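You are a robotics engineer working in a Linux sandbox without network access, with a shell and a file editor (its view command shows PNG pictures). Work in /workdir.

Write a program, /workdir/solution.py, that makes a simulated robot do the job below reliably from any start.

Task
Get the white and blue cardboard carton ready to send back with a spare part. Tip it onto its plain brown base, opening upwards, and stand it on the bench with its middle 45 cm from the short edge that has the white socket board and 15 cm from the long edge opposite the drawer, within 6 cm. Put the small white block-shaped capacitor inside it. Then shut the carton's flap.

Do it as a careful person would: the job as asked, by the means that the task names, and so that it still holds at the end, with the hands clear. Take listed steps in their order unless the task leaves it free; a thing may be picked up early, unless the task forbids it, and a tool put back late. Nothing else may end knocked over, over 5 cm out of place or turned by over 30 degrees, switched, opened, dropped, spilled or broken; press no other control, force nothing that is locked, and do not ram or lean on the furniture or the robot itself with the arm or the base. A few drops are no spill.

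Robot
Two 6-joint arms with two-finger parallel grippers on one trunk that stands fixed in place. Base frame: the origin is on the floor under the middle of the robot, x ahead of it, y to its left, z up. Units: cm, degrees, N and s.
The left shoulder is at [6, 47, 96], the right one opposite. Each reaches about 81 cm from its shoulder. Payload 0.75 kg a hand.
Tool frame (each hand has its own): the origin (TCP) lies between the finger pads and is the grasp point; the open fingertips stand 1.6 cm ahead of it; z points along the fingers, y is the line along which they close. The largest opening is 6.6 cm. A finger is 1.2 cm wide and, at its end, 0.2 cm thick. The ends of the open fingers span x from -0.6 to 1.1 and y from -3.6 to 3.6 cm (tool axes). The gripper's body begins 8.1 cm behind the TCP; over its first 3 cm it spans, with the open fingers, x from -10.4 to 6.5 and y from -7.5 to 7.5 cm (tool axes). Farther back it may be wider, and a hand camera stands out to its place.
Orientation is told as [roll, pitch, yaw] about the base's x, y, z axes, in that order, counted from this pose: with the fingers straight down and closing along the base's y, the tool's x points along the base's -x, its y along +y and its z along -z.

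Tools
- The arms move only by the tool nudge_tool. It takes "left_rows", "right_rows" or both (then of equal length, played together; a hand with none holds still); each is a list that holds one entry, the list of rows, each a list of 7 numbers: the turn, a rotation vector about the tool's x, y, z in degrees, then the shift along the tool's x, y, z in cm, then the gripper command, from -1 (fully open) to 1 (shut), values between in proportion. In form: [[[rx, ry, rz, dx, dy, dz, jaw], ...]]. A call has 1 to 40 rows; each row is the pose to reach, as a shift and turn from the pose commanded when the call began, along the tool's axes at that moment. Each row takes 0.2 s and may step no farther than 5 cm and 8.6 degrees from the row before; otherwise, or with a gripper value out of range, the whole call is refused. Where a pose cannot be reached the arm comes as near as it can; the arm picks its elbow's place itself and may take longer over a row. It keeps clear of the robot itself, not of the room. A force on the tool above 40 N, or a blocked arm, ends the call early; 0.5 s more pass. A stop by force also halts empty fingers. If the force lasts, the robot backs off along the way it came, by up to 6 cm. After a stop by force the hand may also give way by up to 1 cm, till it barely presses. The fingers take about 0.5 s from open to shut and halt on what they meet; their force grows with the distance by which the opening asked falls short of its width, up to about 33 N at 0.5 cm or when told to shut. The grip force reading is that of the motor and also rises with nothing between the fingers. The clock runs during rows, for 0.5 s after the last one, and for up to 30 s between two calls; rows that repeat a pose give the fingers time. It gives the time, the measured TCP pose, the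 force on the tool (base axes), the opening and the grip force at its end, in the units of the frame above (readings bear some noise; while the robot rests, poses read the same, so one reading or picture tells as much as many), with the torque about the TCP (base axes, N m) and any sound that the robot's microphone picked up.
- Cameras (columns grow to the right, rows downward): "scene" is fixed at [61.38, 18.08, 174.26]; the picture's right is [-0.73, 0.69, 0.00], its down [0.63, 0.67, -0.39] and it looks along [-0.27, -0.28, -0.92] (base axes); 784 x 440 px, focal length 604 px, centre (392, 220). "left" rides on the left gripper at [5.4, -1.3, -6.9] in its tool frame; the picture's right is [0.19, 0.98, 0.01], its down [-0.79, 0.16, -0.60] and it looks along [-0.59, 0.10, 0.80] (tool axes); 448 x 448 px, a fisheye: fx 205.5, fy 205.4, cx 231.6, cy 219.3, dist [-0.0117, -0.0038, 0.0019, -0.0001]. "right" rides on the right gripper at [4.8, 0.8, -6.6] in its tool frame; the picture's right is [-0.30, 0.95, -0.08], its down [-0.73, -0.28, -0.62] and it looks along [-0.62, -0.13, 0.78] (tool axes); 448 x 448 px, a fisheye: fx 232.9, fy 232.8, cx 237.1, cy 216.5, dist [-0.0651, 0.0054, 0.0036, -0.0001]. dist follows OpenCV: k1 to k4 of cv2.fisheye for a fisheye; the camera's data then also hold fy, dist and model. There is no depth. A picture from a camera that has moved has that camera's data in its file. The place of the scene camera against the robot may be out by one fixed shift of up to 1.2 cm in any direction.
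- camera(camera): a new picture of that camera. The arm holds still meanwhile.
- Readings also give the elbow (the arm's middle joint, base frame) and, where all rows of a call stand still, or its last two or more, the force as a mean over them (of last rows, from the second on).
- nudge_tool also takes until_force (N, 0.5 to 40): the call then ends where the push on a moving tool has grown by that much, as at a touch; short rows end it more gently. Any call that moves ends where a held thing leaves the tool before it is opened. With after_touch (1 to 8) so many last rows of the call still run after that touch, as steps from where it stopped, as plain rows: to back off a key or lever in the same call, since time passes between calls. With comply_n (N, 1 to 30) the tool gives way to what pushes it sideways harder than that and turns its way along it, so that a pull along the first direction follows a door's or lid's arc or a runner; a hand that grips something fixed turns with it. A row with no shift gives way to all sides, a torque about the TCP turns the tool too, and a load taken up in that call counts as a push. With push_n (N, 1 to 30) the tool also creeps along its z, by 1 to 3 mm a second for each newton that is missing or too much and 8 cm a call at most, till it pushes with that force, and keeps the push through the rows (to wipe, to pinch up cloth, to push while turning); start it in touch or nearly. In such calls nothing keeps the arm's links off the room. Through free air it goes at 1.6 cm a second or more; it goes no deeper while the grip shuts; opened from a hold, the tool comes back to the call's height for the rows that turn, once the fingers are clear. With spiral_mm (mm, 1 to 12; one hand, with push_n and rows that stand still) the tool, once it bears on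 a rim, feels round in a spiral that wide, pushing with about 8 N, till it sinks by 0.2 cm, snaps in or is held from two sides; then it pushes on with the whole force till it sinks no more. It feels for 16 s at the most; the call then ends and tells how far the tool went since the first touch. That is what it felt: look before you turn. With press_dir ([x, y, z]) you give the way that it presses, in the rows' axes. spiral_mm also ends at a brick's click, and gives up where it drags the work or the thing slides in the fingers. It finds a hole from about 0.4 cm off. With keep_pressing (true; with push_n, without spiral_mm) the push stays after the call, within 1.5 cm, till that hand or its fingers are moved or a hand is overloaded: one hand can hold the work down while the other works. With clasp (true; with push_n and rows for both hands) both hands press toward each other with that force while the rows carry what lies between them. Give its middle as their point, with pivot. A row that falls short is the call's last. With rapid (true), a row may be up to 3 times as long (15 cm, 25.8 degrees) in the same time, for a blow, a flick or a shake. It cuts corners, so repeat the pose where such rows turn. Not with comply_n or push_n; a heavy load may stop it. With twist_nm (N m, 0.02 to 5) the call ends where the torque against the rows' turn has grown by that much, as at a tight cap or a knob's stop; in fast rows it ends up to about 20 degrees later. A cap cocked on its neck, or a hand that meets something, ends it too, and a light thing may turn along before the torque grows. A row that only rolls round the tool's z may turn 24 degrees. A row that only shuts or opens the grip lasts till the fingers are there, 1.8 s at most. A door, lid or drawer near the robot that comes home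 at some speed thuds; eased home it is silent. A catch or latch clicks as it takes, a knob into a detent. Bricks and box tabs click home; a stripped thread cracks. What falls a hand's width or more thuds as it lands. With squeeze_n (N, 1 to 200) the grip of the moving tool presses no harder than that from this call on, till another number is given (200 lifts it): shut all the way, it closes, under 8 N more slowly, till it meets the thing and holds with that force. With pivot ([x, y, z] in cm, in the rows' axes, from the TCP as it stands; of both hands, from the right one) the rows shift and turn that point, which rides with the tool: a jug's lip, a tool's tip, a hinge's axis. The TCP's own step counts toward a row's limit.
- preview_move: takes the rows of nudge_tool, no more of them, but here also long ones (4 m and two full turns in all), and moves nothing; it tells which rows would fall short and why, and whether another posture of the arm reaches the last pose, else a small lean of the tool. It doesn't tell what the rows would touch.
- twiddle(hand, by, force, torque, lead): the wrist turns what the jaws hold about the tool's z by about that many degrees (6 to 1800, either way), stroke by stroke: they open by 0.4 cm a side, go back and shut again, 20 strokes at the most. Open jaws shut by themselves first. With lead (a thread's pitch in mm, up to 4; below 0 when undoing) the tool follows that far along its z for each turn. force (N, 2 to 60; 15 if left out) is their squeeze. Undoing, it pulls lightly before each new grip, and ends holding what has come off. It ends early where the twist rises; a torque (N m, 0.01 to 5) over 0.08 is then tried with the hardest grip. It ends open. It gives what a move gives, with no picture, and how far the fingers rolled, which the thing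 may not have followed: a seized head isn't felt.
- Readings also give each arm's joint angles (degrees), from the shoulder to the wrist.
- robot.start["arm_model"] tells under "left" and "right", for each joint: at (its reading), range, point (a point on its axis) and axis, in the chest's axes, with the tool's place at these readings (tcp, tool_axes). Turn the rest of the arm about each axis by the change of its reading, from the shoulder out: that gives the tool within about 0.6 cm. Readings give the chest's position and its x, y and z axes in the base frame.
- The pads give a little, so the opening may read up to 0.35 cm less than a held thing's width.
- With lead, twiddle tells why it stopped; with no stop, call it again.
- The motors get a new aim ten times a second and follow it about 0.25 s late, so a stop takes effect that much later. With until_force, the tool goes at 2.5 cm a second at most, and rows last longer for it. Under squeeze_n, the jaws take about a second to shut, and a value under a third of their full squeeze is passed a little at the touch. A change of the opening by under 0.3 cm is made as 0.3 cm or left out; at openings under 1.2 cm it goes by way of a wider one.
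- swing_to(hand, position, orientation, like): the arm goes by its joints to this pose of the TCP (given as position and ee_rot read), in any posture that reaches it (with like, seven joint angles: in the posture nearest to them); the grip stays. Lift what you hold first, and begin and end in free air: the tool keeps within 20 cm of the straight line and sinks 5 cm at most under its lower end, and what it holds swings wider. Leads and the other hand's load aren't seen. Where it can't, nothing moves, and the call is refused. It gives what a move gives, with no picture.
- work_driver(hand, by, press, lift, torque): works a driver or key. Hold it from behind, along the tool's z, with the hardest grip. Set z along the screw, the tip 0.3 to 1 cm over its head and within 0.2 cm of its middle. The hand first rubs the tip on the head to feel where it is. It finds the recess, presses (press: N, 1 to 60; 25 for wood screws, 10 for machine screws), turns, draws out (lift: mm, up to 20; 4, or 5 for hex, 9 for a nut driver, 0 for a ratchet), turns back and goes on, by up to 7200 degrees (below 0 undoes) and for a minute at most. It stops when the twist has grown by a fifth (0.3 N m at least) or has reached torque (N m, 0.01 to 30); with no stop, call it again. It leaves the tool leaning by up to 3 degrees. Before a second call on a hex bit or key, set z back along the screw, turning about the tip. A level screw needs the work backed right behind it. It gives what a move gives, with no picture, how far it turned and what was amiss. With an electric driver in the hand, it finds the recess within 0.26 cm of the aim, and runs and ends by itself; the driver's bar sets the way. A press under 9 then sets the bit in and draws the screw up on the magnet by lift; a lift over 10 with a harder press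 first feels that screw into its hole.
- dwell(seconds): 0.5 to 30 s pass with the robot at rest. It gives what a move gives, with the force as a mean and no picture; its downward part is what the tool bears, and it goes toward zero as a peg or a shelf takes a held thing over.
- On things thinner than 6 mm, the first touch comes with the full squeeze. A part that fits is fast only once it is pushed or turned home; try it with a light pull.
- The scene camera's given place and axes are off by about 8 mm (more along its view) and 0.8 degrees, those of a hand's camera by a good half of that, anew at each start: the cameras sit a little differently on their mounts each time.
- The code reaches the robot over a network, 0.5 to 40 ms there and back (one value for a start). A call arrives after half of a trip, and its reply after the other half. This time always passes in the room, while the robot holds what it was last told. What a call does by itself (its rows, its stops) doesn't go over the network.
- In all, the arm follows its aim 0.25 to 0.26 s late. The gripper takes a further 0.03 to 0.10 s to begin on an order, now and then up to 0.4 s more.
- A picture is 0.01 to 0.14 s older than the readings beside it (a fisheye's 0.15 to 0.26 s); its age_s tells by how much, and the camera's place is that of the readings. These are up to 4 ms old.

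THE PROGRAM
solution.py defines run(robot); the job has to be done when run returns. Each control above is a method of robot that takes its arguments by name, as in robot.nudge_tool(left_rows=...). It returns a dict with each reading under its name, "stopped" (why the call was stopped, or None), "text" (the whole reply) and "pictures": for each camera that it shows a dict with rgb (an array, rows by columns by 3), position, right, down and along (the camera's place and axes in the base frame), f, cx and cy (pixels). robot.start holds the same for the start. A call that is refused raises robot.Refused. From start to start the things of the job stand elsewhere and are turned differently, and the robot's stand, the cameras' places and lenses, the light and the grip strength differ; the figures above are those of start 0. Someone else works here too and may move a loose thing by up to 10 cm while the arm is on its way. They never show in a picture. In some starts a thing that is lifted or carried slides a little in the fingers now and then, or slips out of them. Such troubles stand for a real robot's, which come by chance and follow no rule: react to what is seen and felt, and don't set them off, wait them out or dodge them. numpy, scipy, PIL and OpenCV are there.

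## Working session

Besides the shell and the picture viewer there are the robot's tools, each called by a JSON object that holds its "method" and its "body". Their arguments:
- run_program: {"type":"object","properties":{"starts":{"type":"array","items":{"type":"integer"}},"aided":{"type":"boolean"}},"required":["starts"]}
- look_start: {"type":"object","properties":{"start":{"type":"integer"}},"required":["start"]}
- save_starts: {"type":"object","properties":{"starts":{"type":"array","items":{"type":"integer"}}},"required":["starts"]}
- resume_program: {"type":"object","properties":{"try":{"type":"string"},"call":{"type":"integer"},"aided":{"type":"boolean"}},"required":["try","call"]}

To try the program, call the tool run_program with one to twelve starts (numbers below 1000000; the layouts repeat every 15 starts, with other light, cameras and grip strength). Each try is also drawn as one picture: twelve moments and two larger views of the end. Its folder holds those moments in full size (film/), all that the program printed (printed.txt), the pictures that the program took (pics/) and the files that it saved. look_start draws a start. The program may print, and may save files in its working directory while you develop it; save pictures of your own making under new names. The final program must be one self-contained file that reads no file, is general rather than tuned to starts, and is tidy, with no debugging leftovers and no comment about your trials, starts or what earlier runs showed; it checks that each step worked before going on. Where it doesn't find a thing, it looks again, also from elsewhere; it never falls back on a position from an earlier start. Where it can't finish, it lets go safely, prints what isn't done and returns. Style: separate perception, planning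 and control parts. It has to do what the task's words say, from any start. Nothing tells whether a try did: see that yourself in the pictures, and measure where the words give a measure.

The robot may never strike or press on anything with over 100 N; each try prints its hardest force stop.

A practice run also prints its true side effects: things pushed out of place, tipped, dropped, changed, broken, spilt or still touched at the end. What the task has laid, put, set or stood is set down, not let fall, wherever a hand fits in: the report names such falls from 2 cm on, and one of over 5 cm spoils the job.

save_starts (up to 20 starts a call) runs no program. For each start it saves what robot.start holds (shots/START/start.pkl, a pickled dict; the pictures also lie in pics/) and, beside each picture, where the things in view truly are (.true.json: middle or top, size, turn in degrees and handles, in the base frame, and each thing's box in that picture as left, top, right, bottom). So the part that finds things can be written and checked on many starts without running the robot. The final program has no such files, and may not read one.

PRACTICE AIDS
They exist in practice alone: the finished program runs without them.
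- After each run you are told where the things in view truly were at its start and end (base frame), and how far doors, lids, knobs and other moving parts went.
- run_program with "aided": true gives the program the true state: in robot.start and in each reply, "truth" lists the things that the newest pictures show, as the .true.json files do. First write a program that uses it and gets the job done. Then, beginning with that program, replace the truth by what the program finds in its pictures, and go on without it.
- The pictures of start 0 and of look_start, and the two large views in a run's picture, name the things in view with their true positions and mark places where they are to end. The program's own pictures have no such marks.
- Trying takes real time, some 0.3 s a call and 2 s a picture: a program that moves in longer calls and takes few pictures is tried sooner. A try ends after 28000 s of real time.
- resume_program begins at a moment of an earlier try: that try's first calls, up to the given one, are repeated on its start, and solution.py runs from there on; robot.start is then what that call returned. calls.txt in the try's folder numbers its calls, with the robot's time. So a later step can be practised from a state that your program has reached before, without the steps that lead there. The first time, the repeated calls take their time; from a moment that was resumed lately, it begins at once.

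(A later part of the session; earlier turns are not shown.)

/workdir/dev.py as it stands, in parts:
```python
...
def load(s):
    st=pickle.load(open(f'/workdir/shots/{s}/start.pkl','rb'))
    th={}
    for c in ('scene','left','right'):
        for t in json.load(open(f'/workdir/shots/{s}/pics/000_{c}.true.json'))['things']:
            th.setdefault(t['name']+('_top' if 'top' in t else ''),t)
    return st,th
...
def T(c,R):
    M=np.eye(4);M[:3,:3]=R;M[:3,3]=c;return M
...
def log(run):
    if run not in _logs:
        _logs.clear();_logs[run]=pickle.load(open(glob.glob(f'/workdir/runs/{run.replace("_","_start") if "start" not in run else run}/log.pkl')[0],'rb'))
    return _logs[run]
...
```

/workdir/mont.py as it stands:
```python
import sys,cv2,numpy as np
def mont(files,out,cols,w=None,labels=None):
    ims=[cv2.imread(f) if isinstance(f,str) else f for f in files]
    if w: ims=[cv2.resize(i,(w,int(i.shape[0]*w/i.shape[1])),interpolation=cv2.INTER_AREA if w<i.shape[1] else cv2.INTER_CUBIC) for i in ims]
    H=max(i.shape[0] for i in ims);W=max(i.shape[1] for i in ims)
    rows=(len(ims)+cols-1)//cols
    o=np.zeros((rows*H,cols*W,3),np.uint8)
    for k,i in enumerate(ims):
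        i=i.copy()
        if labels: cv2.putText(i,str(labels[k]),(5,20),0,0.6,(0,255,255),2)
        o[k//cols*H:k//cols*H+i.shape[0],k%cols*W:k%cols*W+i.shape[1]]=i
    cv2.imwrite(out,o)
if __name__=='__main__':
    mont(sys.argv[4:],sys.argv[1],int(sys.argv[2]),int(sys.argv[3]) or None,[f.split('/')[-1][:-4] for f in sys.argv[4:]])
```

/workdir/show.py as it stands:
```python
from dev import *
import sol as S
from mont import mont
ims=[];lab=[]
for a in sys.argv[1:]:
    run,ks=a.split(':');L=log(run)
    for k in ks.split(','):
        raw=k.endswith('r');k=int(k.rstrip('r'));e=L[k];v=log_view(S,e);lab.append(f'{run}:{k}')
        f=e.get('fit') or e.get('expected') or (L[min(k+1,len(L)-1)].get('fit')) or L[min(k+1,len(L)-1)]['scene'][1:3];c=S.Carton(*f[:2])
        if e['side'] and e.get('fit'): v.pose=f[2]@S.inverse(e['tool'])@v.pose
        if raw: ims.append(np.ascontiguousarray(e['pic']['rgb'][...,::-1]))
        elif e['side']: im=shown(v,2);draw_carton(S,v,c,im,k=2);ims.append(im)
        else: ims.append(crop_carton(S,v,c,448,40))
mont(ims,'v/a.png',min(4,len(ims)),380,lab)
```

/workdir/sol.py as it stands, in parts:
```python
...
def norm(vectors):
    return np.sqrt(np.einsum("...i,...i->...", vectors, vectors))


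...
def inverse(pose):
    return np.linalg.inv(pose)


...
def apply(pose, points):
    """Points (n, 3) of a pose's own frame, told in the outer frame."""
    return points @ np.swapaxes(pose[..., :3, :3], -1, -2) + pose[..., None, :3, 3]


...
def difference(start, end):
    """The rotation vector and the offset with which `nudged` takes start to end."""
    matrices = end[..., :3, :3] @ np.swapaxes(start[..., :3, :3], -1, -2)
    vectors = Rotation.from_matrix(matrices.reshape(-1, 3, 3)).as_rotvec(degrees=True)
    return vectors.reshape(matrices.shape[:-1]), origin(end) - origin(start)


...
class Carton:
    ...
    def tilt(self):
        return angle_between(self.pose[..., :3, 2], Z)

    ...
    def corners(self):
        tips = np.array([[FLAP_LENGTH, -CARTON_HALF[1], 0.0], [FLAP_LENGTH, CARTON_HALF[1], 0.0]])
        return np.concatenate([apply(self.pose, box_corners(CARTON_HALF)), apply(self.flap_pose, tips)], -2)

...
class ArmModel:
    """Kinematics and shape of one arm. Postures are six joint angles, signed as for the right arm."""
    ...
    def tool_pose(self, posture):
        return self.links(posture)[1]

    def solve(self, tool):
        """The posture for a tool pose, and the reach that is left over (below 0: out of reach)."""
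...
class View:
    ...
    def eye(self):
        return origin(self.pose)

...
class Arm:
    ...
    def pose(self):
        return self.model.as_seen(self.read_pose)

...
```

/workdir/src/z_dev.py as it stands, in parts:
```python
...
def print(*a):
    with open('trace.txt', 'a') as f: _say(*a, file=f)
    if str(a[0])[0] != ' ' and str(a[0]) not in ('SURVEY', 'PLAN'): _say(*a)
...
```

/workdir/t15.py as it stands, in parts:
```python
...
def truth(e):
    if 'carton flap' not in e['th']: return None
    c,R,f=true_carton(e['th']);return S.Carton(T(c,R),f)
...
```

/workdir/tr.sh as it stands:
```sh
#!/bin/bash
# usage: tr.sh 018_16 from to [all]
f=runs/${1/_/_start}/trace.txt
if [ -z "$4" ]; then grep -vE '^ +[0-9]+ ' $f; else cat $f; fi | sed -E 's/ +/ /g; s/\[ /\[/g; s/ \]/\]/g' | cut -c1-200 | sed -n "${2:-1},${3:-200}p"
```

{"method": "run_program", "body": {"starts": [220,222,223,224,235,250,225,226,227,228,229,230], "aided": true}}

```text
start 220: the program ran to its end; ended at 238 s after 137 calls; force stops 0; side effects: none; picture: runs/029_start220/film.png
truly, at the start (base frame, cm): torch carton middle [51.9, 8.0, 80.3], turned 95.0 degrees; bench back strip top [53.6, -40.6, 76.8], turned 95.0 degrees; fan capacitor middle [41.2, -5.7, 77.7], turned -115.0 degrees; torch carton top [51.9, 8.0, 77.0], turned 95.0 degrees; carton flap middle [52.4, 2.4, 89.2], turned to 97.8 degrees (shut 0.0, open 150.0)
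truly, at the end (base frame, cm): torch carton middle [50.6, -18.0, 80.3], turned 96.0 degrees; bench back strip top [53.6, -40.6, 76.8], turned 95.0 degrees; fan capacitor middle [51.5, -19.4, 77.9], turned -83.0 degrees; carton flap middle [50.6, -17.6, 83.7], turned to -0.0 degrees (shut 0.0, open 150.0)
truly, parts that move: carton flap turns from 0 (shut) to 150 (open) degrees: 97.8 at the start, -0 to 117.1 on the way, -0 at the end; iron mains switch turns from -12 (shut) to 12 (open) degrees: -12 at the start, -12 to -12 on the way, -12 at the end
Setback: the carton is not where it was seen.
The carton stands packed and shut at its place.
real 300

start 222: the program ran to its end; ended at 257 s after 132 calls; force stops 0; side effects: none; picture: runs/029_start222/film.png
truly, at the start (base frame, cm): torch carton middle [51.0, -2.8, 81.4], turned 3.0 degrees; bench back strip top [50.4, -43.1, 75.5], turned 96.0 degrees; fan capacitor middle [40.3, -4.6, 76.3], turned -61.0 degrees; torch carton top [51.1, 0.5, 81.3], turned 3.0 degrees; carton flap middle [50.2, -11.7, 76.7], turned to 88.1 degrees (shut 0.0, open 150.0); plastic cup middle [51.9, 13.3, 80.0], turned 45.0 degrees
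truly, at the end (base frame, cm): torch carton middle [47.4, -22.1, 78.9], turned 18.0 degrees; bench back strip top [50.4, -43.1, 75.5], turned 96.0 degrees; fan capacitor middle [46.0, -22.5, 76.5], turned -164.0 degrees; torch carton top [47.4, -22.1, 75.6], turned 18.0 degrees; carton flap middle [47.8, -22.0, 82.3], turned to -0.0 degrees (shut 0.0, open 150.0)
truly, parts that move: carton flap turns from 0 (shut) to 150 (open) degrees: 88.1 at the start, -0 to 115 on the way, -0 at the end; iron mains switch turns from -12 (shut) to 12 (open) degrees: -12 at the start, -12 to -12 on the way, -12 at the end
Setback: the carton is not where it was seen.
Setback: the carton is not in the hand.
The carton stands packed and shut at its place.
real 319

start 223: the program ran to its end; ended at 226 s after 129 calls; force stops 0; side effects: none; picture: runs/029_start223/film.png
truly, at the start (base frame, cm): torch carton middle [37.3, -37.7, 80.4], turned 91.0 degrees; bench back strip top [39.3, -78.9, 75.3], turned 96.0 degrees; fan capacitor middle [25.6, -45.9, 76.2], turned -100.0 degrees; torch carton top [37.2, -34.5, 80.3], turned 91.0 degrees; carton flap middle [37.4, -46.4, 77.1], turned to 72.4 degrees (shut 0.0, open 150.0); plastic cup middle [38.7, -24.7, 79.9], turned 61.0 degrees; insulating tape middle [49.5, -42.4, 76.3], turned 89.0 degrees; spirit pad tin middle [48.3, -52.0, 76.3], turned 59.0 degrees
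truly, at the end (base frame, cm): torch carton middle [38.0, -58.3, 78.8], turned -145.0 degrees; bench back strip top [39.3, -78.9, 75.3], turned 96.0 degrees; carton flap middle [37.7, -58.5, 82.2], turned to -0.0 degrees (shut 0.0, open 150.0)
truly, parts that move: carton flap turns from 0 (shut) to 150 (open) degrees: 72.4 at the start, -0 to 108.8 on the way, -0 at the end; iron mains switch turns from -12 (shut) to 12 (open) degrees: -12 at the start, -12 to -12 on the way, -12 at the end; top left small parts cabinet drawer slides from 0 (shut) to 125 (open) mm: 0 at the start, 0 to 0 on the way, 0 at the end
The carton stands packed and shut at its place.
real 271

start 224: the program ran to its end; ended at 225 s after 133 calls; force stops 0; side effects: none; picture: runs/029_start224/film.png
truly, at the start (base frame, cm): torch carton middle [53.4, -7.6, 80.0], turned 124.0 degrees; bench back strip top [76.8, -39.6, 75.0], turned 130.0 degrees; fan capacitor middle [35.8, -6.4, 75.9], turned -74.0 degrees; torch carton top [51.6, -4.9, 80.0], turned 124.0 degrees; carton flap middle [58.5, -15.1, 75.1], turned to 90.5 degrees (shut 0.0, open 150.0); plastic cup middle [47.9, 7.0, 79.5], turned 88.0 degrees
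truly, at the end (base frame, cm): torch carton middle [62.6, -22.6, 78.4], turned 101.0 degrees; bench back strip top [76.8, -39.6, 75.0], turned 130.0 degrees; torch carton top [62.6, -22.6, 75.1], turned 101.0 degrees; carton flap middle [62.5, -22.2, 81.9], turned to -0.0 degrees (shut 0.0, open 150.0)
truly, parts that move: carton flap turns from 0 (shut) to 150 (open) degrees: 90.5 at the start, -0 to 116.9 on the way, -0 at the end; iron mains switch turns from -12 (shut) to 12 (open) degrees: -12 at the start, -12 to -12 on the way, -12 at the end
The carton stands packed and shut at its place.
real 270

start 235: the program ran to its end; ended at 282 s after 156 calls; force stops 0; side effects: none; picture: runs/029_start235/film.png
truly, at the start (base frame, cm): torch carton middle [41.9, 7.1, 78.9], turned 95.0 degrees; bench back strip top [43.6, -41.4, 75.5], turned 95.0 degrees; fan capacitor middle [31.2, -6.6, 76.4], turned -115.0 degrees; torch carton top [41.9, 7.1, 75.7], turned 95.0 degrees; carton flap middle [42.2, 3.7, 87.7], turned to 74.2 degrees (shut 0.0, open 150.0); plastic cup middle [44.4, 17.5, 80.0], turned 139.0 degrees
truly, at the end (base frame, cm): torch carton middle [42.8, -21.0, 78.9], turned 18.0 degrees; bench back strip top [43.6, -41.4, 75.5], turned 95.0 degrees; fan capacitor middle [41.3, -21.3, 76.6], turned -162.0 degrees; carton flap middle [43.2, -20.9, 82.4], turned to -0.0 degrees (shut 0.0, open 150.0)
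truly, parts that move: carton flap turns from 0 (shut) to 150 (open) degrees: 74.2 at the start, -0 to 121.7 on the way, -0 at the end; iron mains switch turns from -12 (shut) to 12 (open) degrees: -12 at the start, -12 to -12 on the way, -12 at the end
Setback: the carton is not where it was seen.
Setback: stopped in row 5 (right hand): the held thing left the tool; the commanded pose is now the measured one.
The carton stands packed and shut at its place.
real 344

start 250: the program ran to its end; ended at 210 s after 130 calls; force stops 0; side effects: none; picture: runs/029_start250/film.png
truly, at the start (base frame, cm): torch carton middle [35.6, 71.2, 79.3], turned 140.0 degrees; bench back strip top [71.2, 38.0, 75.9], turned 140.0 degrees; fan capacitor middle [37.8, 53.9, 76.8], turned -70.0 degrees; carton flap middle [37.7, 69.4, 87.8], turned to 65.4 degrees (shut 0.0, open 150.0)
truly, at the end (base frame, cm): torch carton middle [55.2, 52.2, 79.3], turned 80.0 degrees; bench back strip top [71.2, 38.0, 75.9], turned 140.0 degrees; torch carton top [55.2, 52.2, 76.1], turned 80.0 degrees; carton flap middle [55.3, 52.6, 82.8], turned to -0.0 degrees (shut 0.0, open 150.0)
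truly, parts that move: carton flap turns from 0 (shut) to 150 (open) degrees: 65.4 at the start, -0 to 120.6 on the way, -0 at the end; iron mains switch turns from -12 (shut) to 12 (open) degrees: -12 at the start, -12 to -12 on the way, -12 at the end
Setback: the carton is not where it was seen.
The carton stands packed and shut at its place.
real 263

start 225: the program ran to its end; ended at 211 s after 125 calls; force stops 0; side effects: none; picture: runs/029_start225/film.png
truly, at the start (base frame, cm): torch carton middle [45.8, 5.2, 78.9], turned 141.0 degrees; bench back strip top [81.7, -27.6, 75.5], turned 141.0 degrees; fan capacitor middle [48.7, -10.8, 76.4], turned 112.0 degrees; torch carton top [45.8, 5.2, 75.6], turned 141.0 degrees; carton flap middle [48.2, 3.2, 87.5], turned to 70.7 degrees (shut 0.0, open 150.0); plastic cup middle [36.9, 12.2, 80.0], turned 176.0 degrees
truly, at the end (base frame, cm): torch carton middle [64.5, -14.4, 78.9], turned 140.0 degrees; bench back strip top [81.7, -27.6, 75.5], turned 141.0 degrees; carton flap middle [64.1, -14.2, 82.4], turned to -0.0 degrees (shut 0.0, open 150.0)
truly, parts that move: carton flap turns from 0 (shut) to 150 (open) degrees: 70.7 at the start, -0 to 129.7 on the way, -0 at the end; iron mains switch turns from -12 (shut) to 12 (open) degrees: -12 at the start, -12 to -12 on the way, -12 at the end
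The carton stands packed and shut at its place.
real 270

start 226: the program ran to its end; ended at 305 s after 120 calls; force stops 0; side effects: torch box was dropped, not set down; picture: runs/029_start226/film.png
truly, at the start (base frame, cm): torch carton middle [50.0, 63.2, 81.5], turned 123.0 degrees; bench back strip top [77.4, 35.8, 76.5], turned 140.0 degrees; fan capacitor middle [38.9, 54.2, 77.4], turned -2.0 degrees; carton flap middle [54.8, 55.7, 77.5], turned to 81.1 degrees (shut 0.0, open 150.0)
truly, at the end (base frame, cm): torch carton middle [21.7, 57.1, 8.5], turned -84.0 degrees; bench back strip top [77.4, 35.8, 76.5], turned 140.0 degrees; fan capacitor middle [38.8, 53.9, 77.4], turned -4.0 degrees; carton flap middle [30.0, 63.2, 8.5], turned to 92.1 degrees (shut 0.0, open 150.0)
truly, parts that move: carton flap turns from 0 (shut) to 150 (open) degrees: 81.1 at the start, 81.1 to 92.1 on the way, 92.1 at the end; iron mains switch turns from -12 (shut) to 12 (open) degrees: -12 at the start, -12 to -12 on the way, -12 at the end
Setback: the carton is not where it was seen.
Setback: the carton is not where it was seen.
Setback: the carton is not where it was seen.
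Setback: the carton is not where it was seen.
Setback: the carton is not where it was seen.
Setback: the carton is not where it was seen.
Setback: the carton is not where it was seen.
Setback: the carton is not where it was seen.
Setback: the carton is not where it was seen.
Setback: the carton is not where it was seen.
Setback: the carton is not where it was seen.
Not done: the carton does not stand at its place; the capacitor is not in the carton.
real 364

start 227: the program ran to its end; ended at 214 s after 129 calls; force stops 0; side effects: none; picture: runs/029_start227/film.png
truly, at the start (base frame, cm): torch carton middle [47.4, 4.4, 78.5], turned 135.0 degrees; bench back strip top [80.0, -31.6, 75.1], turned 135.0 degrees; fan capacitor middle [42.2, -6.9, 76.0], turned -131.0 degrees; torch carton top [47.4, 4.4, 75.2], turned 135.0 degrees; carton flap middle [50.3, 1.5, 87.4], turned to 81.7 degrees (shut 0.0, open 150.0); plastic cup middle [42.7, 15.2, 79.6], turned 164.0 degrees
truly, at the end (base frame, cm): torch carton middle [63.4, -16.7, 78.5], turned 122.0 degrees; bench back strip top [80.0, -31.6, 75.1], turned 135.0 degrees; fan capacitor middle [63.0, -16.7, 76.1], turned -57.0 degrees; carton flap middle [63.2, -16.4, 82.0], turned to -0.0 degrees (shut 0.0, open 150.0)
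truly, parts that move: carton flap turns from 0 (shut) to 150 (open) degrees: 81.7 at the start, -0 to 130.4 on the way, -0 at the end; iron mains switch turns from -12 (shut) to 12 (open) degrees: -12 at the start, -12 to -12 on the way, -12 at the end
The carton stands packed and shut at its place.
real 276

start 228: the program ran to its end; ended at 205 s after 118 calls; force stops 0; side effects: none; picture: runs/029_start228/film.png
truly, at the start (base frame, cm): torch carton middle [54.8, -3.9, 82.2], turned 120.0 degrees; bench back strip top [81.4, -34.5, 76.6], turned 136.0 degrees; fan capacitor middle [50.1, -14.9, 77.5], turned 17.0 degrees; torch carton top [53.2, -1.1, 81.6], turned 120.0 degrees; carton flap middle [59.6, -12.3, 79.4], turned to 86.9 degrees (shut 0.0, open 150.0); plastic cup middle [48.2, 8.4, 81.2], turned 79.0 degrees
truly, at the end (base frame, cm): torch carton middle [65.8, -20.0, 80.1], turned 137.0 degrees; bench back strip top [81.4, -34.5, 76.6], turned 136.0 degrees; fan capacitor middle [67.5, -21.3, 77.7], turned 142.0 degrees; torch carton top [65.8, -20.0, 76.8], turned 137.0 degrees; carton flap middle [65.5, -19.7, 83.5], turned to -0.0 degrees (shut 0.0, open 150.0)
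truly, parts that move: carton flap turns from 0 (shut) to 150 (open) degrees: 86.9 at the start, -0 to 108.2 on the way, -0 at the end; iron mains switch turns from -12 (shut) to 12 (open) degrees: -12 at the start, -12 to -12 on the way, -12 at the end
The carton stands packed and shut at its place.
real 253

start 229: the program ran to its end; ended at 234 s after 136 calls; force stops 0; side effects: none; picture: runs/029_start229/film.png
truly, at the start (base frame, cm): torch carton middle [36.3, 9.5, 80.3], turned 91.0 degrees; bench back strip top [34.9, -39.1, 76.9], turned 91.0 degrees; fan capacitor middle [26.6, 3.4, 77.8], turned 108.0 degrees; torch carton top [36.3, 9.5, 77.0], turned 91.0 degrees; carton flap middle [36.4, 6.0, 89.1], turned to 74.4 degrees (shut 0.0, open 150.0); plastic cup middle [40.0, 19.3, 81.4], turned 89.0 degrees
truly, at the end (base frame, cm): torch carton middle [36.4, -16.9, 80.3], turned 76.0 degrees; bench back strip top [34.9, -39.1, 76.9], turned 91.0 degrees; carton flap middle [36.5, -16.5, 83.8], turned to -0.0 degrees (shut 0.0, open 150.0)
truly, parts that move: carton flap turns from 0 (shut) to 150 (open) degrees: 74.4 at the start, -0 to 114.6 on the way, -0 at the end; iron mains switch turns from -12 (shut) to 12 (open) degrees: -12 at the start, -12 to -12 on the way, -12 at the end
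The carton stands packed and shut at its place.
real 284

start 230: the program ran to its end; ended at 273 s after 148 calls; force stops 0; side effects: none; picture: runs/029_start230/film.png
truly, at the start (base frame, cm): torch carton middle [53.5, -5.0, 81.4], turned -142.0 degrees; bench back strip top [80.5, -36.0, 75.5], turned 134.0 degrees; fan capacitor middle [45.8, -15.4, 76.4], turned -31.0 degrees; carton flap middle [59.9, -11.2, 77.3], turned to 81.1 degrees (shut 0.0, open 150.0); plastic cup middle [46.3, 9.3, 80.0], turned 143.0 degrees
truly, at the end (base frame, cm): torch carton middle [65.4, -21.1, 78.9], turned 131.0 degrees; bench back strip top [80.5, -36.0, 75.5], turned 134.0 degrees; fan capacitor middle [67.9, -22.1, 76.6], turned 144.0 degrees; carton flap middle [65.1, -20.8, 82.4], turned to -0.0 degrees (shut 0.0, open 150.0)
truly, parts that move: carton flap turns from 0 (shut) to 150 (open) degrees: 81.1 at the start, -0 to 121.6 on the way, -0 at the end; iron mains switch turns from -12 (shut) to 12 (open) degrees: -12 at the start, -12 to -12 on the way, -12 at the end
Setback: the capacitor is not where it was seen.
The carton stands packed and shut at its place.
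real 319
```

```bash
cd /workdir; ./tr.sh 029_226 8 42 a | cut -c1-175; python show.py 029_226:3r,4r,5r,6r,7r,8r,9r,10r
```

```text
 cap 2 1.42 True [38.2 53.7 77.3] [0. 0. 1.] err [0.7 -0.2 -0.2] yaw 2 tilt 0
 8 go.swing l 20 t 20.8 [22.9 47.6 118.7] F [7. 2. 9.] w 6.6 g 0.1 
 9 go.swing l 4 t 22.1 [19.1 47. 118.8] F [6. 3. 9.] w 6.6 g 0.0 
 cap 3 1.61 True [38.3 53.8 77.3] [0. 0. 1.] err [0.8 -0.1 -0.2] yaw 2 tilt 0
SURVEY 3 [48.6 62.9 81.7] tilt 89.1 flap 84.2 | true low 76.5 tilt 89.6 flap 81.1 err [0.2 -1.2 0.3][-1.4 -0.3 0.2] bench 76.4 miss 16.0 cup [13.4 19.] filled False
PLAN carry the carton left 1.3 z [-0.2 -0.3 -0.9]
 11 approach_carton.grip l 3 t 26.5 [19.1 47.1 118.8] F [6. -3. 9.] w 3.99 g 0.1 
 12 go.swing l 23 t 31.8 [53.7 46.4 88.7] F [-22. 6. 4.] w 3.99 g 0.0 
 refit 5 [100. 92. 98. 89.] [48.6 63. 81.6] tilt 89.4 flap 81.9 | true low 76.5 tilt 89.6 flap 81.1 err [0.1 -0.5 0.5][-1.4 -0.2 0.1] mis [4.2 -2.1 -3.] [-0.4 -0.8 0.5]
 15 approach_carton.glide l 10 t 34.9 [50.9 56.4 86.6] F [20. -5. -9.] w 3.99 g 0.1 
 refit 7 [69. 68. 76. 52. 69. 68.] NONE mis [4.2 -2.1 -3.] [-0.4 -0.8 0.5]
Setback: the carton is not where it was seen.
 18 go.glide l 4 t 36.9 [51.1 55.9 88.1] F [-2. 1. -9.] w 4.02 g 0.4 
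 19 go.swing l 19 t 41.4 [19. 47.3 118.8] F [7. -1. 9.] w 3.99 g 0.1 heard: thud, thud
 cap 8 1.62 True [38.3 53.5 77.3] [0. 0. 1.] err [-13.3 16.8 -76.] yaw 4 tilt 0
SURVEY 8 [34.5 40. 84.4] tilt 90.0 flap -0.5 | true low 0.5 tilt 90.0 flap 92.1 err [-0. -0. 92.6][12.8 -17.1 75.9] bench 76.4 miss 28.4 cup [13.4 19.] filled False
PLAN carry the carton left 9.2 z [-0. 0. -1.]
 21 go.swing l 18 t 51.6 [26.6 47.9 108.8] F [2. 0. 3.] w 3.99 g 0.2 
 22 go.swing l 16 t 55.4 [30.8 55.6 102.5] F [2. 1. 4.] w 3.99 g 0.0 
 23 go.swing l 6 t 57.1 [30.9 56.3 91.7] F [2. 2. 4.] w 3.99 g 0.1 
 refit 10 [82. 100. 25. 96. 82. 100.] NONE mis [4.2 -2.1 -3.] [-0.4 -0.8 0.5]
Setback: the carton is not where it was seen.
 26 go.glide l 3 t 58.7 [30.9 56.3 92.8] F [8. 8. -11.] w 3.99 g 0.1 
 27 go.swing l 17 t 62.8 [28.9 49.8 103.2] F [0. 1. -7.] w 3.99 g 0.0 
 28 go.swing l 16 t 66.5 [20.8 46.9 116.8] F [2. 2. -8.] w 3.99 g 0.1 
 29 go.swing l 3 t 67.6 [19.1 47. 118.4] F [2. 2. -6.] w 3.99 g 0.2 
 cap 11 1.63 True [38.3 53.5 77.3] [0. 0. 1.] err [-13.3 16.8 -76.] yaw 4 tilt 0
SURVEY 11 [34.5 40. 84.4] tilt 90.0 flap -0.5 | true low 0.5 tilt 90.0 flap 92.1 err [-0. -0. 92.6][12.8 -17.1 75.9] bench 76.4 miss 28.4 cup [13.4 19.] filled False
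PLAN carry the carton left 9.2 z [-0. 0. -1.]
 31 go.swing l 18 t 77.9 [26.5 47.6 108.8] F [2. -1. 5.] w 3.99 g 0.0 
 32 go.swing l 16 t 81.7 [30.9 55.6 102.6] F [2. 1. 4.] w 3.99 g 0.1 
 33 go.swing l 6 t 83.4 [30.9 56.3 91.8] F [2. 0. 6.] w 3.99 g 0.0 
 refit 13 [82. 100. 25. 97. 82. 100.] NONE mis [4.2 -2.1 -3.] [-0.4 -0.8 0.5]
Setback: the carton is not where it was seen.
 36 go.glide l 3 t 85.0 [30.9 56.3 92.9] F [7. 8. -11.] w 3.99 g 0.1 
```

View /workdir/v/a.png

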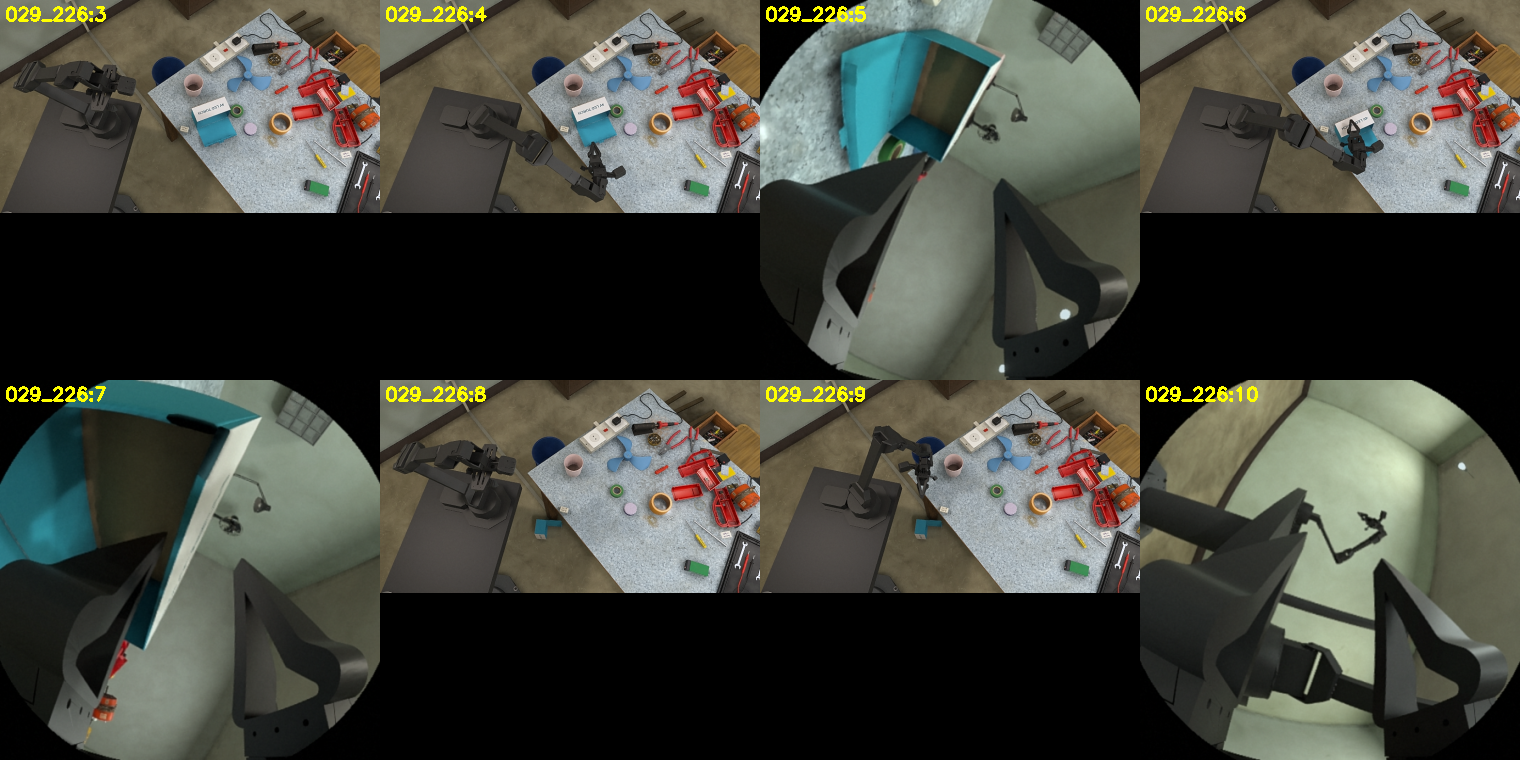

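```bash
cd /workdir; for r in 029_220 029_222 029_235 029_250; do echo "== $r"; ./tr.sh $r 1 300 a | grep -B3 -A0 Setback | cut -c1-165; ./tr.sh $r 1 300 | grep -E 'SURVEY|PLAN [co]' | head -7 | cut -c1-60; done; ./tr.sh 028_216 7 17 | cut -c1-170
```

```text
== 029_220
 refit 5 [99. 88. 98. 79.] [52.6 9.8 81.] tilt 0.3 flap 99.9 | true low 76.8 tilt 0.5 flap 97.8 err [0.3 -0.2 -0.5][0.7 1.8 0.7] mis [-1.9 1.6 0.2] [0.7 2.5 1.8]
 15 approach_carton.glide l 10 t 43.3 [44.4 8.1 87.1] F [-14. 12. 2.] w 4.0 g 0.0 
 refit 7 [20. 50. 55. 62. 21. 48.] NONE mis [-1.9 1.6 0.2] [0.7 2.5 1.8]
Setback: the carton is not where it was seen.
SURVEY 3 [52.6 9.8 81.] tilt 0.3 flap 100.0 | true low 76.8 
PLAN carry the carton left 4.9 z [-0.5 0.1 -0.9]
SURVEY 8 [54.9 1.5 81.] tilt 0.4 flap 99.9 | true low 76.8 t
PLAN carry the carton right 3.2 z [0.3 -0.2 -0.9]
SURVEY 21 [51.3 -16.5 81.] tilt 0.3 flap 101.0 | true low 76
PLAN open the flap wider right 0.4 z [-0.4 -0.3 -0.8]
SURVEY 26 [51.3 -16.5 81.] tilt 0.3 flap 118.0 | true low 76
== 029_222
 refit 5 [100. 93. 96. 86.] [49.2 -1. 82.1] tilt 89.8 flap 87.6 | true low 75.5 tilt 90.0 flap 88.1 err [-0.2 0. 0.3][-1.8 1.8 0.7] mis [2.9 2.2 -3.4] [-0.7 1.7 2.]
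 15 approach_carton.glide r 10 t 44.7 [42.1 -10.2 82.2] F [-11. -8. 6.] w 4.01 g 0.0 
 refit 7 [69. 74. 84. 70. 69. 72.] NONE mis [2.9 2.2 -3.4] [-0.7 1.7 2.]
Setback: the carton is not where it was seen.
--
 refit 16 [100. 65. 94. 15.] [49. 1.8 86.6] tilt 77.9 flap 93.5 | true low 78.4 tilt 77.4 flap 94.0 err [0.5 0.1 0.][-1.7 1.7 1.] mis [4.7 3. -2.9] [-0. 0.9 1.9]
 36 stand_carton.glide r 32 t 96.6 [53.2 -24. 83.4] F [-19. -13. 1.] w 0.04 g 21.2 
 refit 18 [19. 43. 95. 15. 10. 44.] NONE mis [4.7 3. -2.9] [-0. 0.9 1.9]
Setback: the carton is not in the hand.
SURVEY 3 [49.2 -1. 82.1] tilt 89.8 flap 87.0 | true low 75.5
PLAN carry the carton right 1.8 z [-0.5 0. -0.9]
SURVEY 8 [50.5 3.6 81.3] tilt 90.0 flap 87.6 | true low 75.5
PLAN carry the carton right 2.0 z [-0.3 -0.3 -0.9]
SURVEY 19 [45.8 -20.4 79.7] tilt 0.1 flap 95.1 | true low 75
PLAN open the flap wider right 0.4 z [-0.3 -0. -0.9]
SURVEY 24 [45.8 -20.3 79.7] tilt 0.3 flap 116.9 | true low 7
== 029_235
 refit 10 [99. 81. 99. 100.] [42.1 6.3 80.] tilt 0.6 flap 119.4 | true low 75.4 tilt 0.6 flap 117.1 err [0. -0.1 -0.1][0.2 -0.8 1.1] mis [0.8 -2.4 0.7] [0. -0.3 1.3]
 30 approach_carton.glide r 10 t 72.3 [33.2 7.5 86.5] F [-9. -19. 2.] w 4.0 g 0.1 
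 refit 12 [29. 77. 23. 80. 29. 79.] NONE mis [0.8 -2.4 0.7] [0. -0.3 1.3]
Setback: the carton is not where it was seen.
--
 86 take_capacitor.ease_off r 2 t 159.9 [31.3 -7.2 77.9] F [6. 8. -6.] w 5.3 g 0.1 
 87 take_capacitor.grip r 3 t 161.3 [31.4 -7.2 77.9] F [9. 13. 0.] w 2.31 g 33.3 
 88 take_capacitor.glide r 5 t 163.6 [31.1 -7.7 80.7] F [2. 4. -0.] w 0.0 g 23.1 stopped in row 5 (right hand): the held thing left the tool
Setback: stopped in row 5 (right hand): the held thing left the tool; the commanded pose is now the measured one.
SURVEY 3 [42.2 6.2 80.] tilt 0.1 flap 73.4 | true low 75.4 t
PLAN open the flap wider left 0.4 z [-0.7 -0. -0.7]
SURVEY 8 [42.1 6.3 80.] tilt 0.7 flap 119.5 | true low 75.4 
PLAN carry the carton right 1.8 z [0.3 -0.3 -0.9]
SURVEY 13 [43.9 -2.9 80.] tilt 0.4 flap 119.4 | true low 75.
PLAN carry the carton right 0.6 z [0. -0.2 -1.]
SURVEY 26 [43.2 -21.8 80.] tilt 0.4 flap 123.6 | true low 75
== 029_250
 refit 10 [100. 92. 100. 65.] [36. 72.5 79.7] tilt 0.1 flap 121.0 | true low 75.8 tilt 0.2 flap 119.2 err [0.1 0.1 0.6][0.4 1.3 0.4] mis [-2. -1.1 1.7] [0.6 1.3 0.9]
 29 approach_carton.glide l 10 t 58.1 [28.5 66.9 86.] F [2. 1. 7.] w 4.0 g 0.1 
 refit 12 [27. 89. 28. 42. 27. 89.] NONE mis [-2. -1.1 1.7] [0.6 1.3 0.9]
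Setback: the carton is not where it was seen.
SURVEY 3 [36.1 72.3 79.7] tilt 0.2 flap 64.4 | true low 75.8
PLAN open the flap wider left 0.5 z [-0.7 -0. -0.7]
SURVEY 8 [36. 72.5 79.7] tilt 0.1 flap 121.3 | true low 75.8
PLAN carry the carton left 0.9 z [0. -0. -1.]
SURVEY 13 [44.5 71.8 79.7] tilt 0.0 flap 121.0 | true low 75
PLAN carry the carton left 0.5 z [0. -0.2 -1.]
SURVEY 26 [56.3 53.3 79.7] tilt 0.1 flap 122.4 | true low 75
 cap 4 0.79 False [61. -34.4 77.7] [0. 0. 1.] err [25. -21. -0.2] yaw 71 tilt 0
SURVEY 4 [45.1 -9.1 82.9] tilt 85.8 flap 67.4 | true low 76.6 tilt 86.9 flap 75.6 err [-1.1 0.8 -0.5][-0.8 -2. 0.4] bench 76.8 miss 19.8 cup [9.8 17.8] filled False
PLAN carry the carton right 1.5 z [-0.5 0. -0.9]
 refit 6 [100. 100. 97. 88.] [45.1 -9.1 83.] tilt 85.7 flap 74.4 | true low 76.6 tilt 86.9 flap 75.6 err [-1.3 0.9 -0.6][-0.8 -2. 0.5] mis [-3.1 3.6 -1.] [-1.5 -1.1 -0.2]
PLAN carry the carton right 1.4 z [-0.5 -0.2 -0.8]
 refit 8 [100. 100. 97. 89.] [45.1 -9.1 83.] tilt 85.6 flap 75.5 | true low 76.6 tilt 86.9 flap 75.6 err [-1.4 0.9 -0.6][-0.8 -2. 0.5] mis [-2.8 4. -1.2] [-1.6 -0.9 -0.]
 refit 10 [100. 94. 96. 72.] [45.1 -9.1 82.9] tilt 85.6 flap 76.1 | true low 76.6 tilt 86.9 flap 75.6 err [-1.4 0.7 -0.5][-0.8 -2. 0.4] mis [-2.5 3.8 -1.] [-1.5 -1.2 -0.1
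 refit 12 [100. 83. 98. 53.] [45.2 -9.1 82.9] tilt 85.5 flap 76.9 | true low 76.6 tilt 86.9 flap 75.6 err [-1.4 0.5 -0.6][-0.7 -2. 0.4] mis [-2.3 3.5 -1.] [-1.4 -1.3 -0.3
 refit 14 [100. 73. 100. 34.] [45.5 -11.7 86.9] tilt 87.2 flap 79.0 | true low 81.0 tilt 89.1 flap 78.2 err [-1.8 0.9 -1.1][-0.8 -2.1 0.5] mis [-2.4 3.3 -0.8] [-1.3 -1.4 
 refit 16 [99. 74. 100. 36.] [43.7 -31.1 84.7] tilt 5.9 flap 81.2 | true low 80.3 tilt 5.6 flap 78.3 err [-1.3 -0.4 -0.2][-1.1 -2.6 0.1] mis [-2.6 -3. -2.2] [-0.5 -2.9 -0
 refit 18 [99. 70. 100. 38.] [43. -29.3 82.2] tilt 0.5 flap 80.6 | true low 78.6 tilt 1.1 flap 78.3 err [-1.3 -0.3 -0.4][-1. -2.7 0.1] mis [-2.5 -3.4 -1.9] [-0.6 -2.9 -0.
```

```bash
cd /workdir; python show.py 029_222:15r,16r,17r,18r 029_220:6r,7r 029_235:11r,12r; ./tr.sh 029_222 1 300 a | grep -A12 'not in the hand' | cut -c1-120; python - <<'E'
from t15 import *
L=log('029_222')
for k in (14,16,18,19):
    e=L[k];t=truth(e);print(k,t.centre,t.tilt.round(),t.corners[:,2].min().round(1),e.get('expected') and (e['expected'][0][:3,3],S.difference(t.pose,e['expected'][0])[0]))
E
```

```text
Setback: the carton is not in the hand.
 39 touch.glide r 5 t 98.5 [53.6 -23.9 80.8] F [-7. -4. 6.] w 0.04 g 21.0 
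 40 touch.glide r 3 t 99.7 [53.7 -23.9 80.8] F [1. 2. 8.] w 0.04 g 21.0 
 41 touch.glide r 3 t 100.8 [53.8 -23.9 80.8] F [-3. 0. 12.] w 0.04 g 20.9 
 42 set_carton_down.grip r 3 t 102.1 [53.6 -23.9 79.9] F [-4. -2. 5.] w 4.03 g 0.0 
 43 go.glide r 10 t 104.7 [53.3 -24.1 86.4] F [-3. -2. -8.] w 4.03 g 0.0 
 44 go.swing r 23 t 109.9 [19. -47. 118.8] F [7. 3. 9.] w 4.03 g 0.0 
 cap 19 1.56 True [38.7 -3.4 77.1] [0. 0. 1.] err [0.2 -0.4 0.] yaw 3 tilt 0
SURVEY 19 [45.8 -20.4 79.7] tilt 0.1 flap 95.1 | true low 75.4 tilt 0.0 flap 94.4 err [0.1 -0. -0.][-1.7 1.6 0.8] bench 
PLAN open the flap wider right 0.4 z [-0.3 -0. -0.9]
 46 approach_carton.grip r 3 t 115.7 [18.8 -47.1 118.8] F [5. 1. 8.] w 0.0 g 15.4 
 47 go.swing r 19 t 120.2 [43. -22.7 98.9] F [-19. -14. -6.] w 0.0 g 15.6 
 refit 21 [95. 31. 100. 96.] [45.8 -20.4 79.7] tilt 0.2 flap 95.1 | true low 75.4 tilt 0.0 flap 94.4 err [0.1 0.1 0.3][-
14 [52.2  1.9 80.5] 90.0 75.5 (array([50.5,  3.7, 81.3]), array([ 0.4, -0.2, -0.2]))
16 [50.7  0.1 85.6] 77.0 78.4 (array([49. ,  1.9, 86.6]), array([-0.2, -0.6, -0.2]))
18 [ 47.  -22.2  81.3] 3.0 77.4 (array([ 46.9, -20.6,  83.9]), array([3.2, 1.4, 1.5]))
19 [ 47.5 -22.   78.9] 0.0 75.4 None
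```

View /workdir/v/a.png

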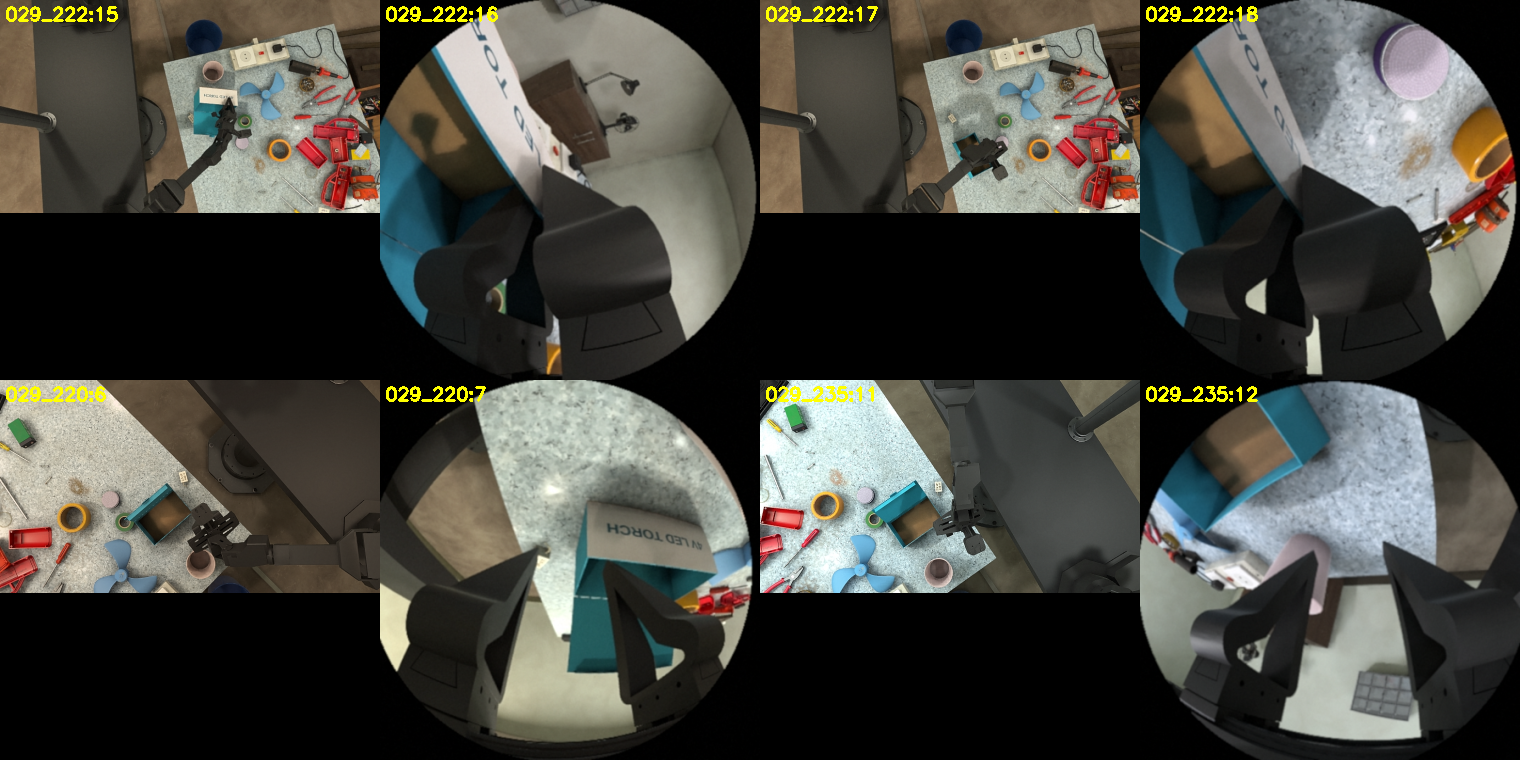

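```bash
cd /workdir; cat > t28.py <<'E'
from t15 import *
D={}
for p in sorted(glob.glob('runs/0[23]*/log.pkl')):
    run=p.split('/')[1]
    if run<'025': continue
    L=log(run)
    for k,x in enumerate(L):
        t=truth(x)
        if x['side'] and x.get('fit') and t is not None and not np.allclose(x['fit'][2],x['tool']):
            D.setdefault(run,[]).append(dict(k=k,side=x['side'],read=x['read'],seen=x['fit'][2],true=t.pose@S.inverse(x['fit'][0])@x['fit'][2],hold='check_hold' in x['who']))
pickle.dump(D,open('v/mis.pkl','wb'));print(len(D),sum(map(len,D.values())))
E
python t28.py; cat > t29.py <<'E'
from t15 import *
np.set_printoptions(precision=2)
D=pickle.load(open('v/mis.pkl','rb'))
M={s:S.ArmModel(s,np.array([6,47 if s=='left' else -47,96.]),None) for s in('left','right')}
def jac(x):
    m=M[x['side']];q=m.solve(x['read'])[0];P=m.tool_pose(q+.01*np.eye(6));return np.concatenate(S.difference(m.tool_pose(q),P),1).T/.01
for r in D.values():
    for x in r: x['J']=jac(x);x['y']=np.concatenate(S.difference(x['read'],x['true']))
W=np.array([1/.7]*3+[1/.25]*3)
res=[];ds=[]
for run,r in D.items():
    for s in M:
        xs=[x for x in r if x['side']==s]
        if len(xs)<8: continue
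        A=np.vstack([x['J']*W[:,None] for x in xs]);b=np.concatenate([x['y']*W for x in xs]);d=np.linalg.solve(A.T@A+np.eye(6)/9,A.T@b);ds.append(d)
        res+=[np.r_[x['y']-x['J']@d,x['y']-np.mean([z['y'] for z in xs],0),x['y']] for x in xs]
res=np.array(res);print('joint res',res[:,:6].std(0),'const',res[:,6:12].std(0),'raw',res[:,12:].mean(0),res[:,12:].std(0));print('delta',np.mean(ds,0),np.std(ds,0))
E
python t29.py
```

```text
42 629
joint res [0.78 0.77 0.65 0.34 0.36 0.32] const [1.2  1.26 0.85 0.45 0.41 0.46] raw [ 0.91  0.67 -1.14  0.16 -0.05  0.04] [2.21 2.   2.44 0.57 0.57 0.61]
delta [-0.13  0.18 -0.26  0.42  0.06  1.09] [0.78 0.94 1.1  1.96 1.25 1.85]
```

```bash
cd /workdir; cat >> t29.py <<'E'
def tau(x,com):
    c=S.apply(x['read'],com[None])[0]-x['read'][:3,3];J=x['J'];return -(J[3:]+np.cross(np.radians(J[:3]).T,c).T)[2]*57.3   # lever, cm
for com in ([0,0,-12.],[-1,0,-12.],[-2,0,-12.],[1,0,-12.]):
  for t0 in (.1,.5,2):
    G=[];B=[];groups=[]
    for run,r in D.items():
        for s in M:
            xs=[x for x in r if x['side']==s]
            if len(xs)<6: continue
            def own(x):
                R=x['read'][:3,:3];return np.c_[x['J']*1.5,np.r_[R*.6,np.zeros((3,3))],np.r_[np.zeros((3,3)),R*.3]]
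            A=np.vstack([own(x)*W[:,None] for x in xs]);b=np.concatenate([x['y']*W for x in xs])
            F=np.vstack([np.c_[x['J']*np.tanh(tau(x,np.array(com))/t0),x['J']*tau(x,np.array(com))/10]*W[:,None] for x in xs])
            P=np.eye(len(b))-A@np.linalg.solve(A.T@A+np.eye(12),A.T);groups.append((P,F,b))
    g=np.linalg.solve(sum(F.T@P@F for P,F,b in groups)+np.eye(12)*.3,sum(F.T@P@b for P,F,b in groups))
    r0=np.concatenate([P@b for P,F,b in groups]).reshape(-1,6)/W;r1=np.concatenate([P@(b-F@g) for P,F,b in groups]).reshape(-1,6)/W
    print(com,t0,r1.std(0),g)
print(r0.std(0))
E
python t29.py
```

```text
joint res [0.78 0.77 0.65 0.34 0.36 0.32] const [1.2  1.26 0.85 0.45 0.41 0.46] raw [ 0.91  0.67 -1.14  0.16 -0.05  0.04] [2.21 2.   2.44 0.57 0.57 0.61]
delta [-0.13  0.18 -0.26  0.42  0.06  1.09] [0.78 0.94 1.1  1.96 1.25 1.85]
[0, 0, -12.0] 0.1 [0.71 0.68 0.59 0.2  0.2  0.25] [ 0.    0.1  -0.06 -0.05 -0.05  0.    0.    0.01 -0.06  0.32  0.09  0.  ]
[0, 0, -12.0] 0.5 [0.71 0.68 0.59 0.2  0.2  0.25] [ 0.    0.1  -0.06 -0.06 -0.05  0.    0.    0.01 -0.06  0.34  0.07  0.  ]
[0, 0, -12.0] 2 [0.71 0.68 0.59 0.2  0.2  0.25] [ 0.    0.09 -0.06 -0.12  0.04  0.    0.    0.01 -0.06  0.44 -0.17  0.  ]
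[-1, 0, -12.0] 0.1 [0.71 0.67 0.58 0.2  0.2  0.25] [ 0.    0.12 -0.16 -0.01 -0.02 -0.12  0.    0.01 -0.03  0.23 -0.03 -1.99]
[-1, 0, -12.0] 0.5 [0.71 0.67 0.57 0.2  0.2  0.25] [ 0.    0.12 -0.16 -0.04 -0.01 -0.37  0.    0.   -0.03  0.3  -0.06  0.18]
[-1, 0, -12.0] 2 [0.71 0.67 0.57 0.2  0.2  0.25] [ 0.    0.11 -0.16 -0.21  0.06 -0.9   0.    0.01 -0.03  0.64 -0.25 -0.03]
[-2, 0, -12.0] 0.1 [0.71 0.67 0.57 0.2  0.2  0.25] [ 0.    0.1  -0.2  -0.03  0.03 -0.07  0.    0.01 -0.01  0.25 -0.2  -1.52]
[-2, 0, -12.0] 0.5 [0.71 0.67 0.57 0.2  0.2  0.25] [ 0.    0.1  -0.2  -0.07  0.04 -0.17  0.    0.01 -0.01  0.34 -0.21 -0.89]
[-2, 0, -12.0] 2 [0.71 0.67 0.57 0.2  0.2  0.25] [ 0.    0.1  -0.2  -0.27  0.08 -0.66  0.    0.01 -0.01  0.72 -0.29  0.51]
[1, 0, -12.0] 0.1 [0.71 0.67 0.58 0.2  0.2  0.25] [ 0.    0.14 -0.09 -0.11 -0.02  0.13  0.    0.   -0.05  0.46  0.01  1.84]
[1, 0, -12.0] 0.5 [0.71 0.67 0.58 0.2  0.2  0.25] [ 0.    0.14 -0.09 -0.14 -0.04  0.36  0.    0.   -0.06  0.52  0.08 -0.21]
[1, 0, -12.0] 2 [0.71 0.67 0.58 0.2  0.2  0.25] [ 0.    0.13 -0.09 -0.16 -0.01  0.86  0.    0.   -0.06  0.55 -0.02  0.02]
[0.71 0.68 0.59 0.2  0.2  0.25]
```

```bash
cd /workdir; sed -i '/^W=np/,$d' t29.py; cat >> t29.py <<'E'
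for r in D.values():
    for x in r: x['s']=np.concatenate(S.difference(x['read'],x['seen']))
def feat(x,P):
    R=x['read'][:3,:3];Z3=np.zeros((3,3));own=np.c_[x['J']*P[0]*np.array([.8,.9,1,1.9,1.3,2]),np.r_[R*P[1],Z3],np.r_[Z3,R*P[2]]]
    p=x['read'][:3,3]-[45,0,80];cam=np.c_[np.r_[np.eye(3),np.cross(np.radians(np.eye(3)),p).T]*.5,np.r_[Z3,np.eye(3)]*1.1]
    return np.c_[own*(x['side']=='left'),own*(x['side']=='right'),cam]
def ev(P):
    E=[]
    for run,r in D.items():
        for i,x in enumerate(r):
            prev=[z for z in r[:i] if z['side']==x['side']]
            if not prev: continue
            l=prev[-1];big=S.norm(S.difference(l['read'],x['read'])[0])>30
            if not big: continue
            if P is None: y=l['s']
            else:
                W=np.array([1/.9]*3+[1/.35]*3);A=np.vstack([feat(z,P)*W[:,None] for z in r[:i]]);b=np.concatenate([z['s']*W for z in r[:i]]);d=np.linalg.solve(A.T@A+np.eye(30),A.T@b)
                y=feat(x,P)@d
            E.append(np.r_[x['s']-y,x['hold']])
    E=np.array(E);a,b=S.norm(E[:,:3]),S.norm(E[:,3:6]);h=E[:,6]>0
    print(P,len(E),'rot',np.percentile(a,[50,90,100]),'pos',np.percentile(b[~h],[50,90,100]),'hold',np.percentile(b[h],[50,90,100]))
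ev(None);ev((1,.6,.35));ev((1,0,0));ev((.7,1,.5));ev((.5,1.5,.5));ev((0,2,.6))
E
python t29.py
```

```text
None 205 rot [1.74 3.4  6.52] pos [0.79 1.6  2.62] hold [0.53 1.31 1.74]
(1, 0.6, 0.35) 205 rot [1.33 3.01 6.94] pos [0.65 1.31 3.02] hold [0.68 1.52 1.88]
(1, 0, 0) 205 rot [1.33 3.05 7.11] pos [0.68 1.28 3.02] hold [0.76 1.61 1.82]
(0.7, 1, 0.5) 205 rot [1.44 3.14 6.94] pos [0.64 1.32 2.95] hold [0.65 1.45 1.81]
(0.5, 1.5, 0.5) 205 rot [1.65 3.37 6.98] pos [0.65 1.33 2.87] hold [0.59 1.34 1.76]
(0, 2, 0.6) 205 rot [2.42 4.84 8.13] pos [0.83 1.61 2.77] hold [0.9  1.57 2.07]
```

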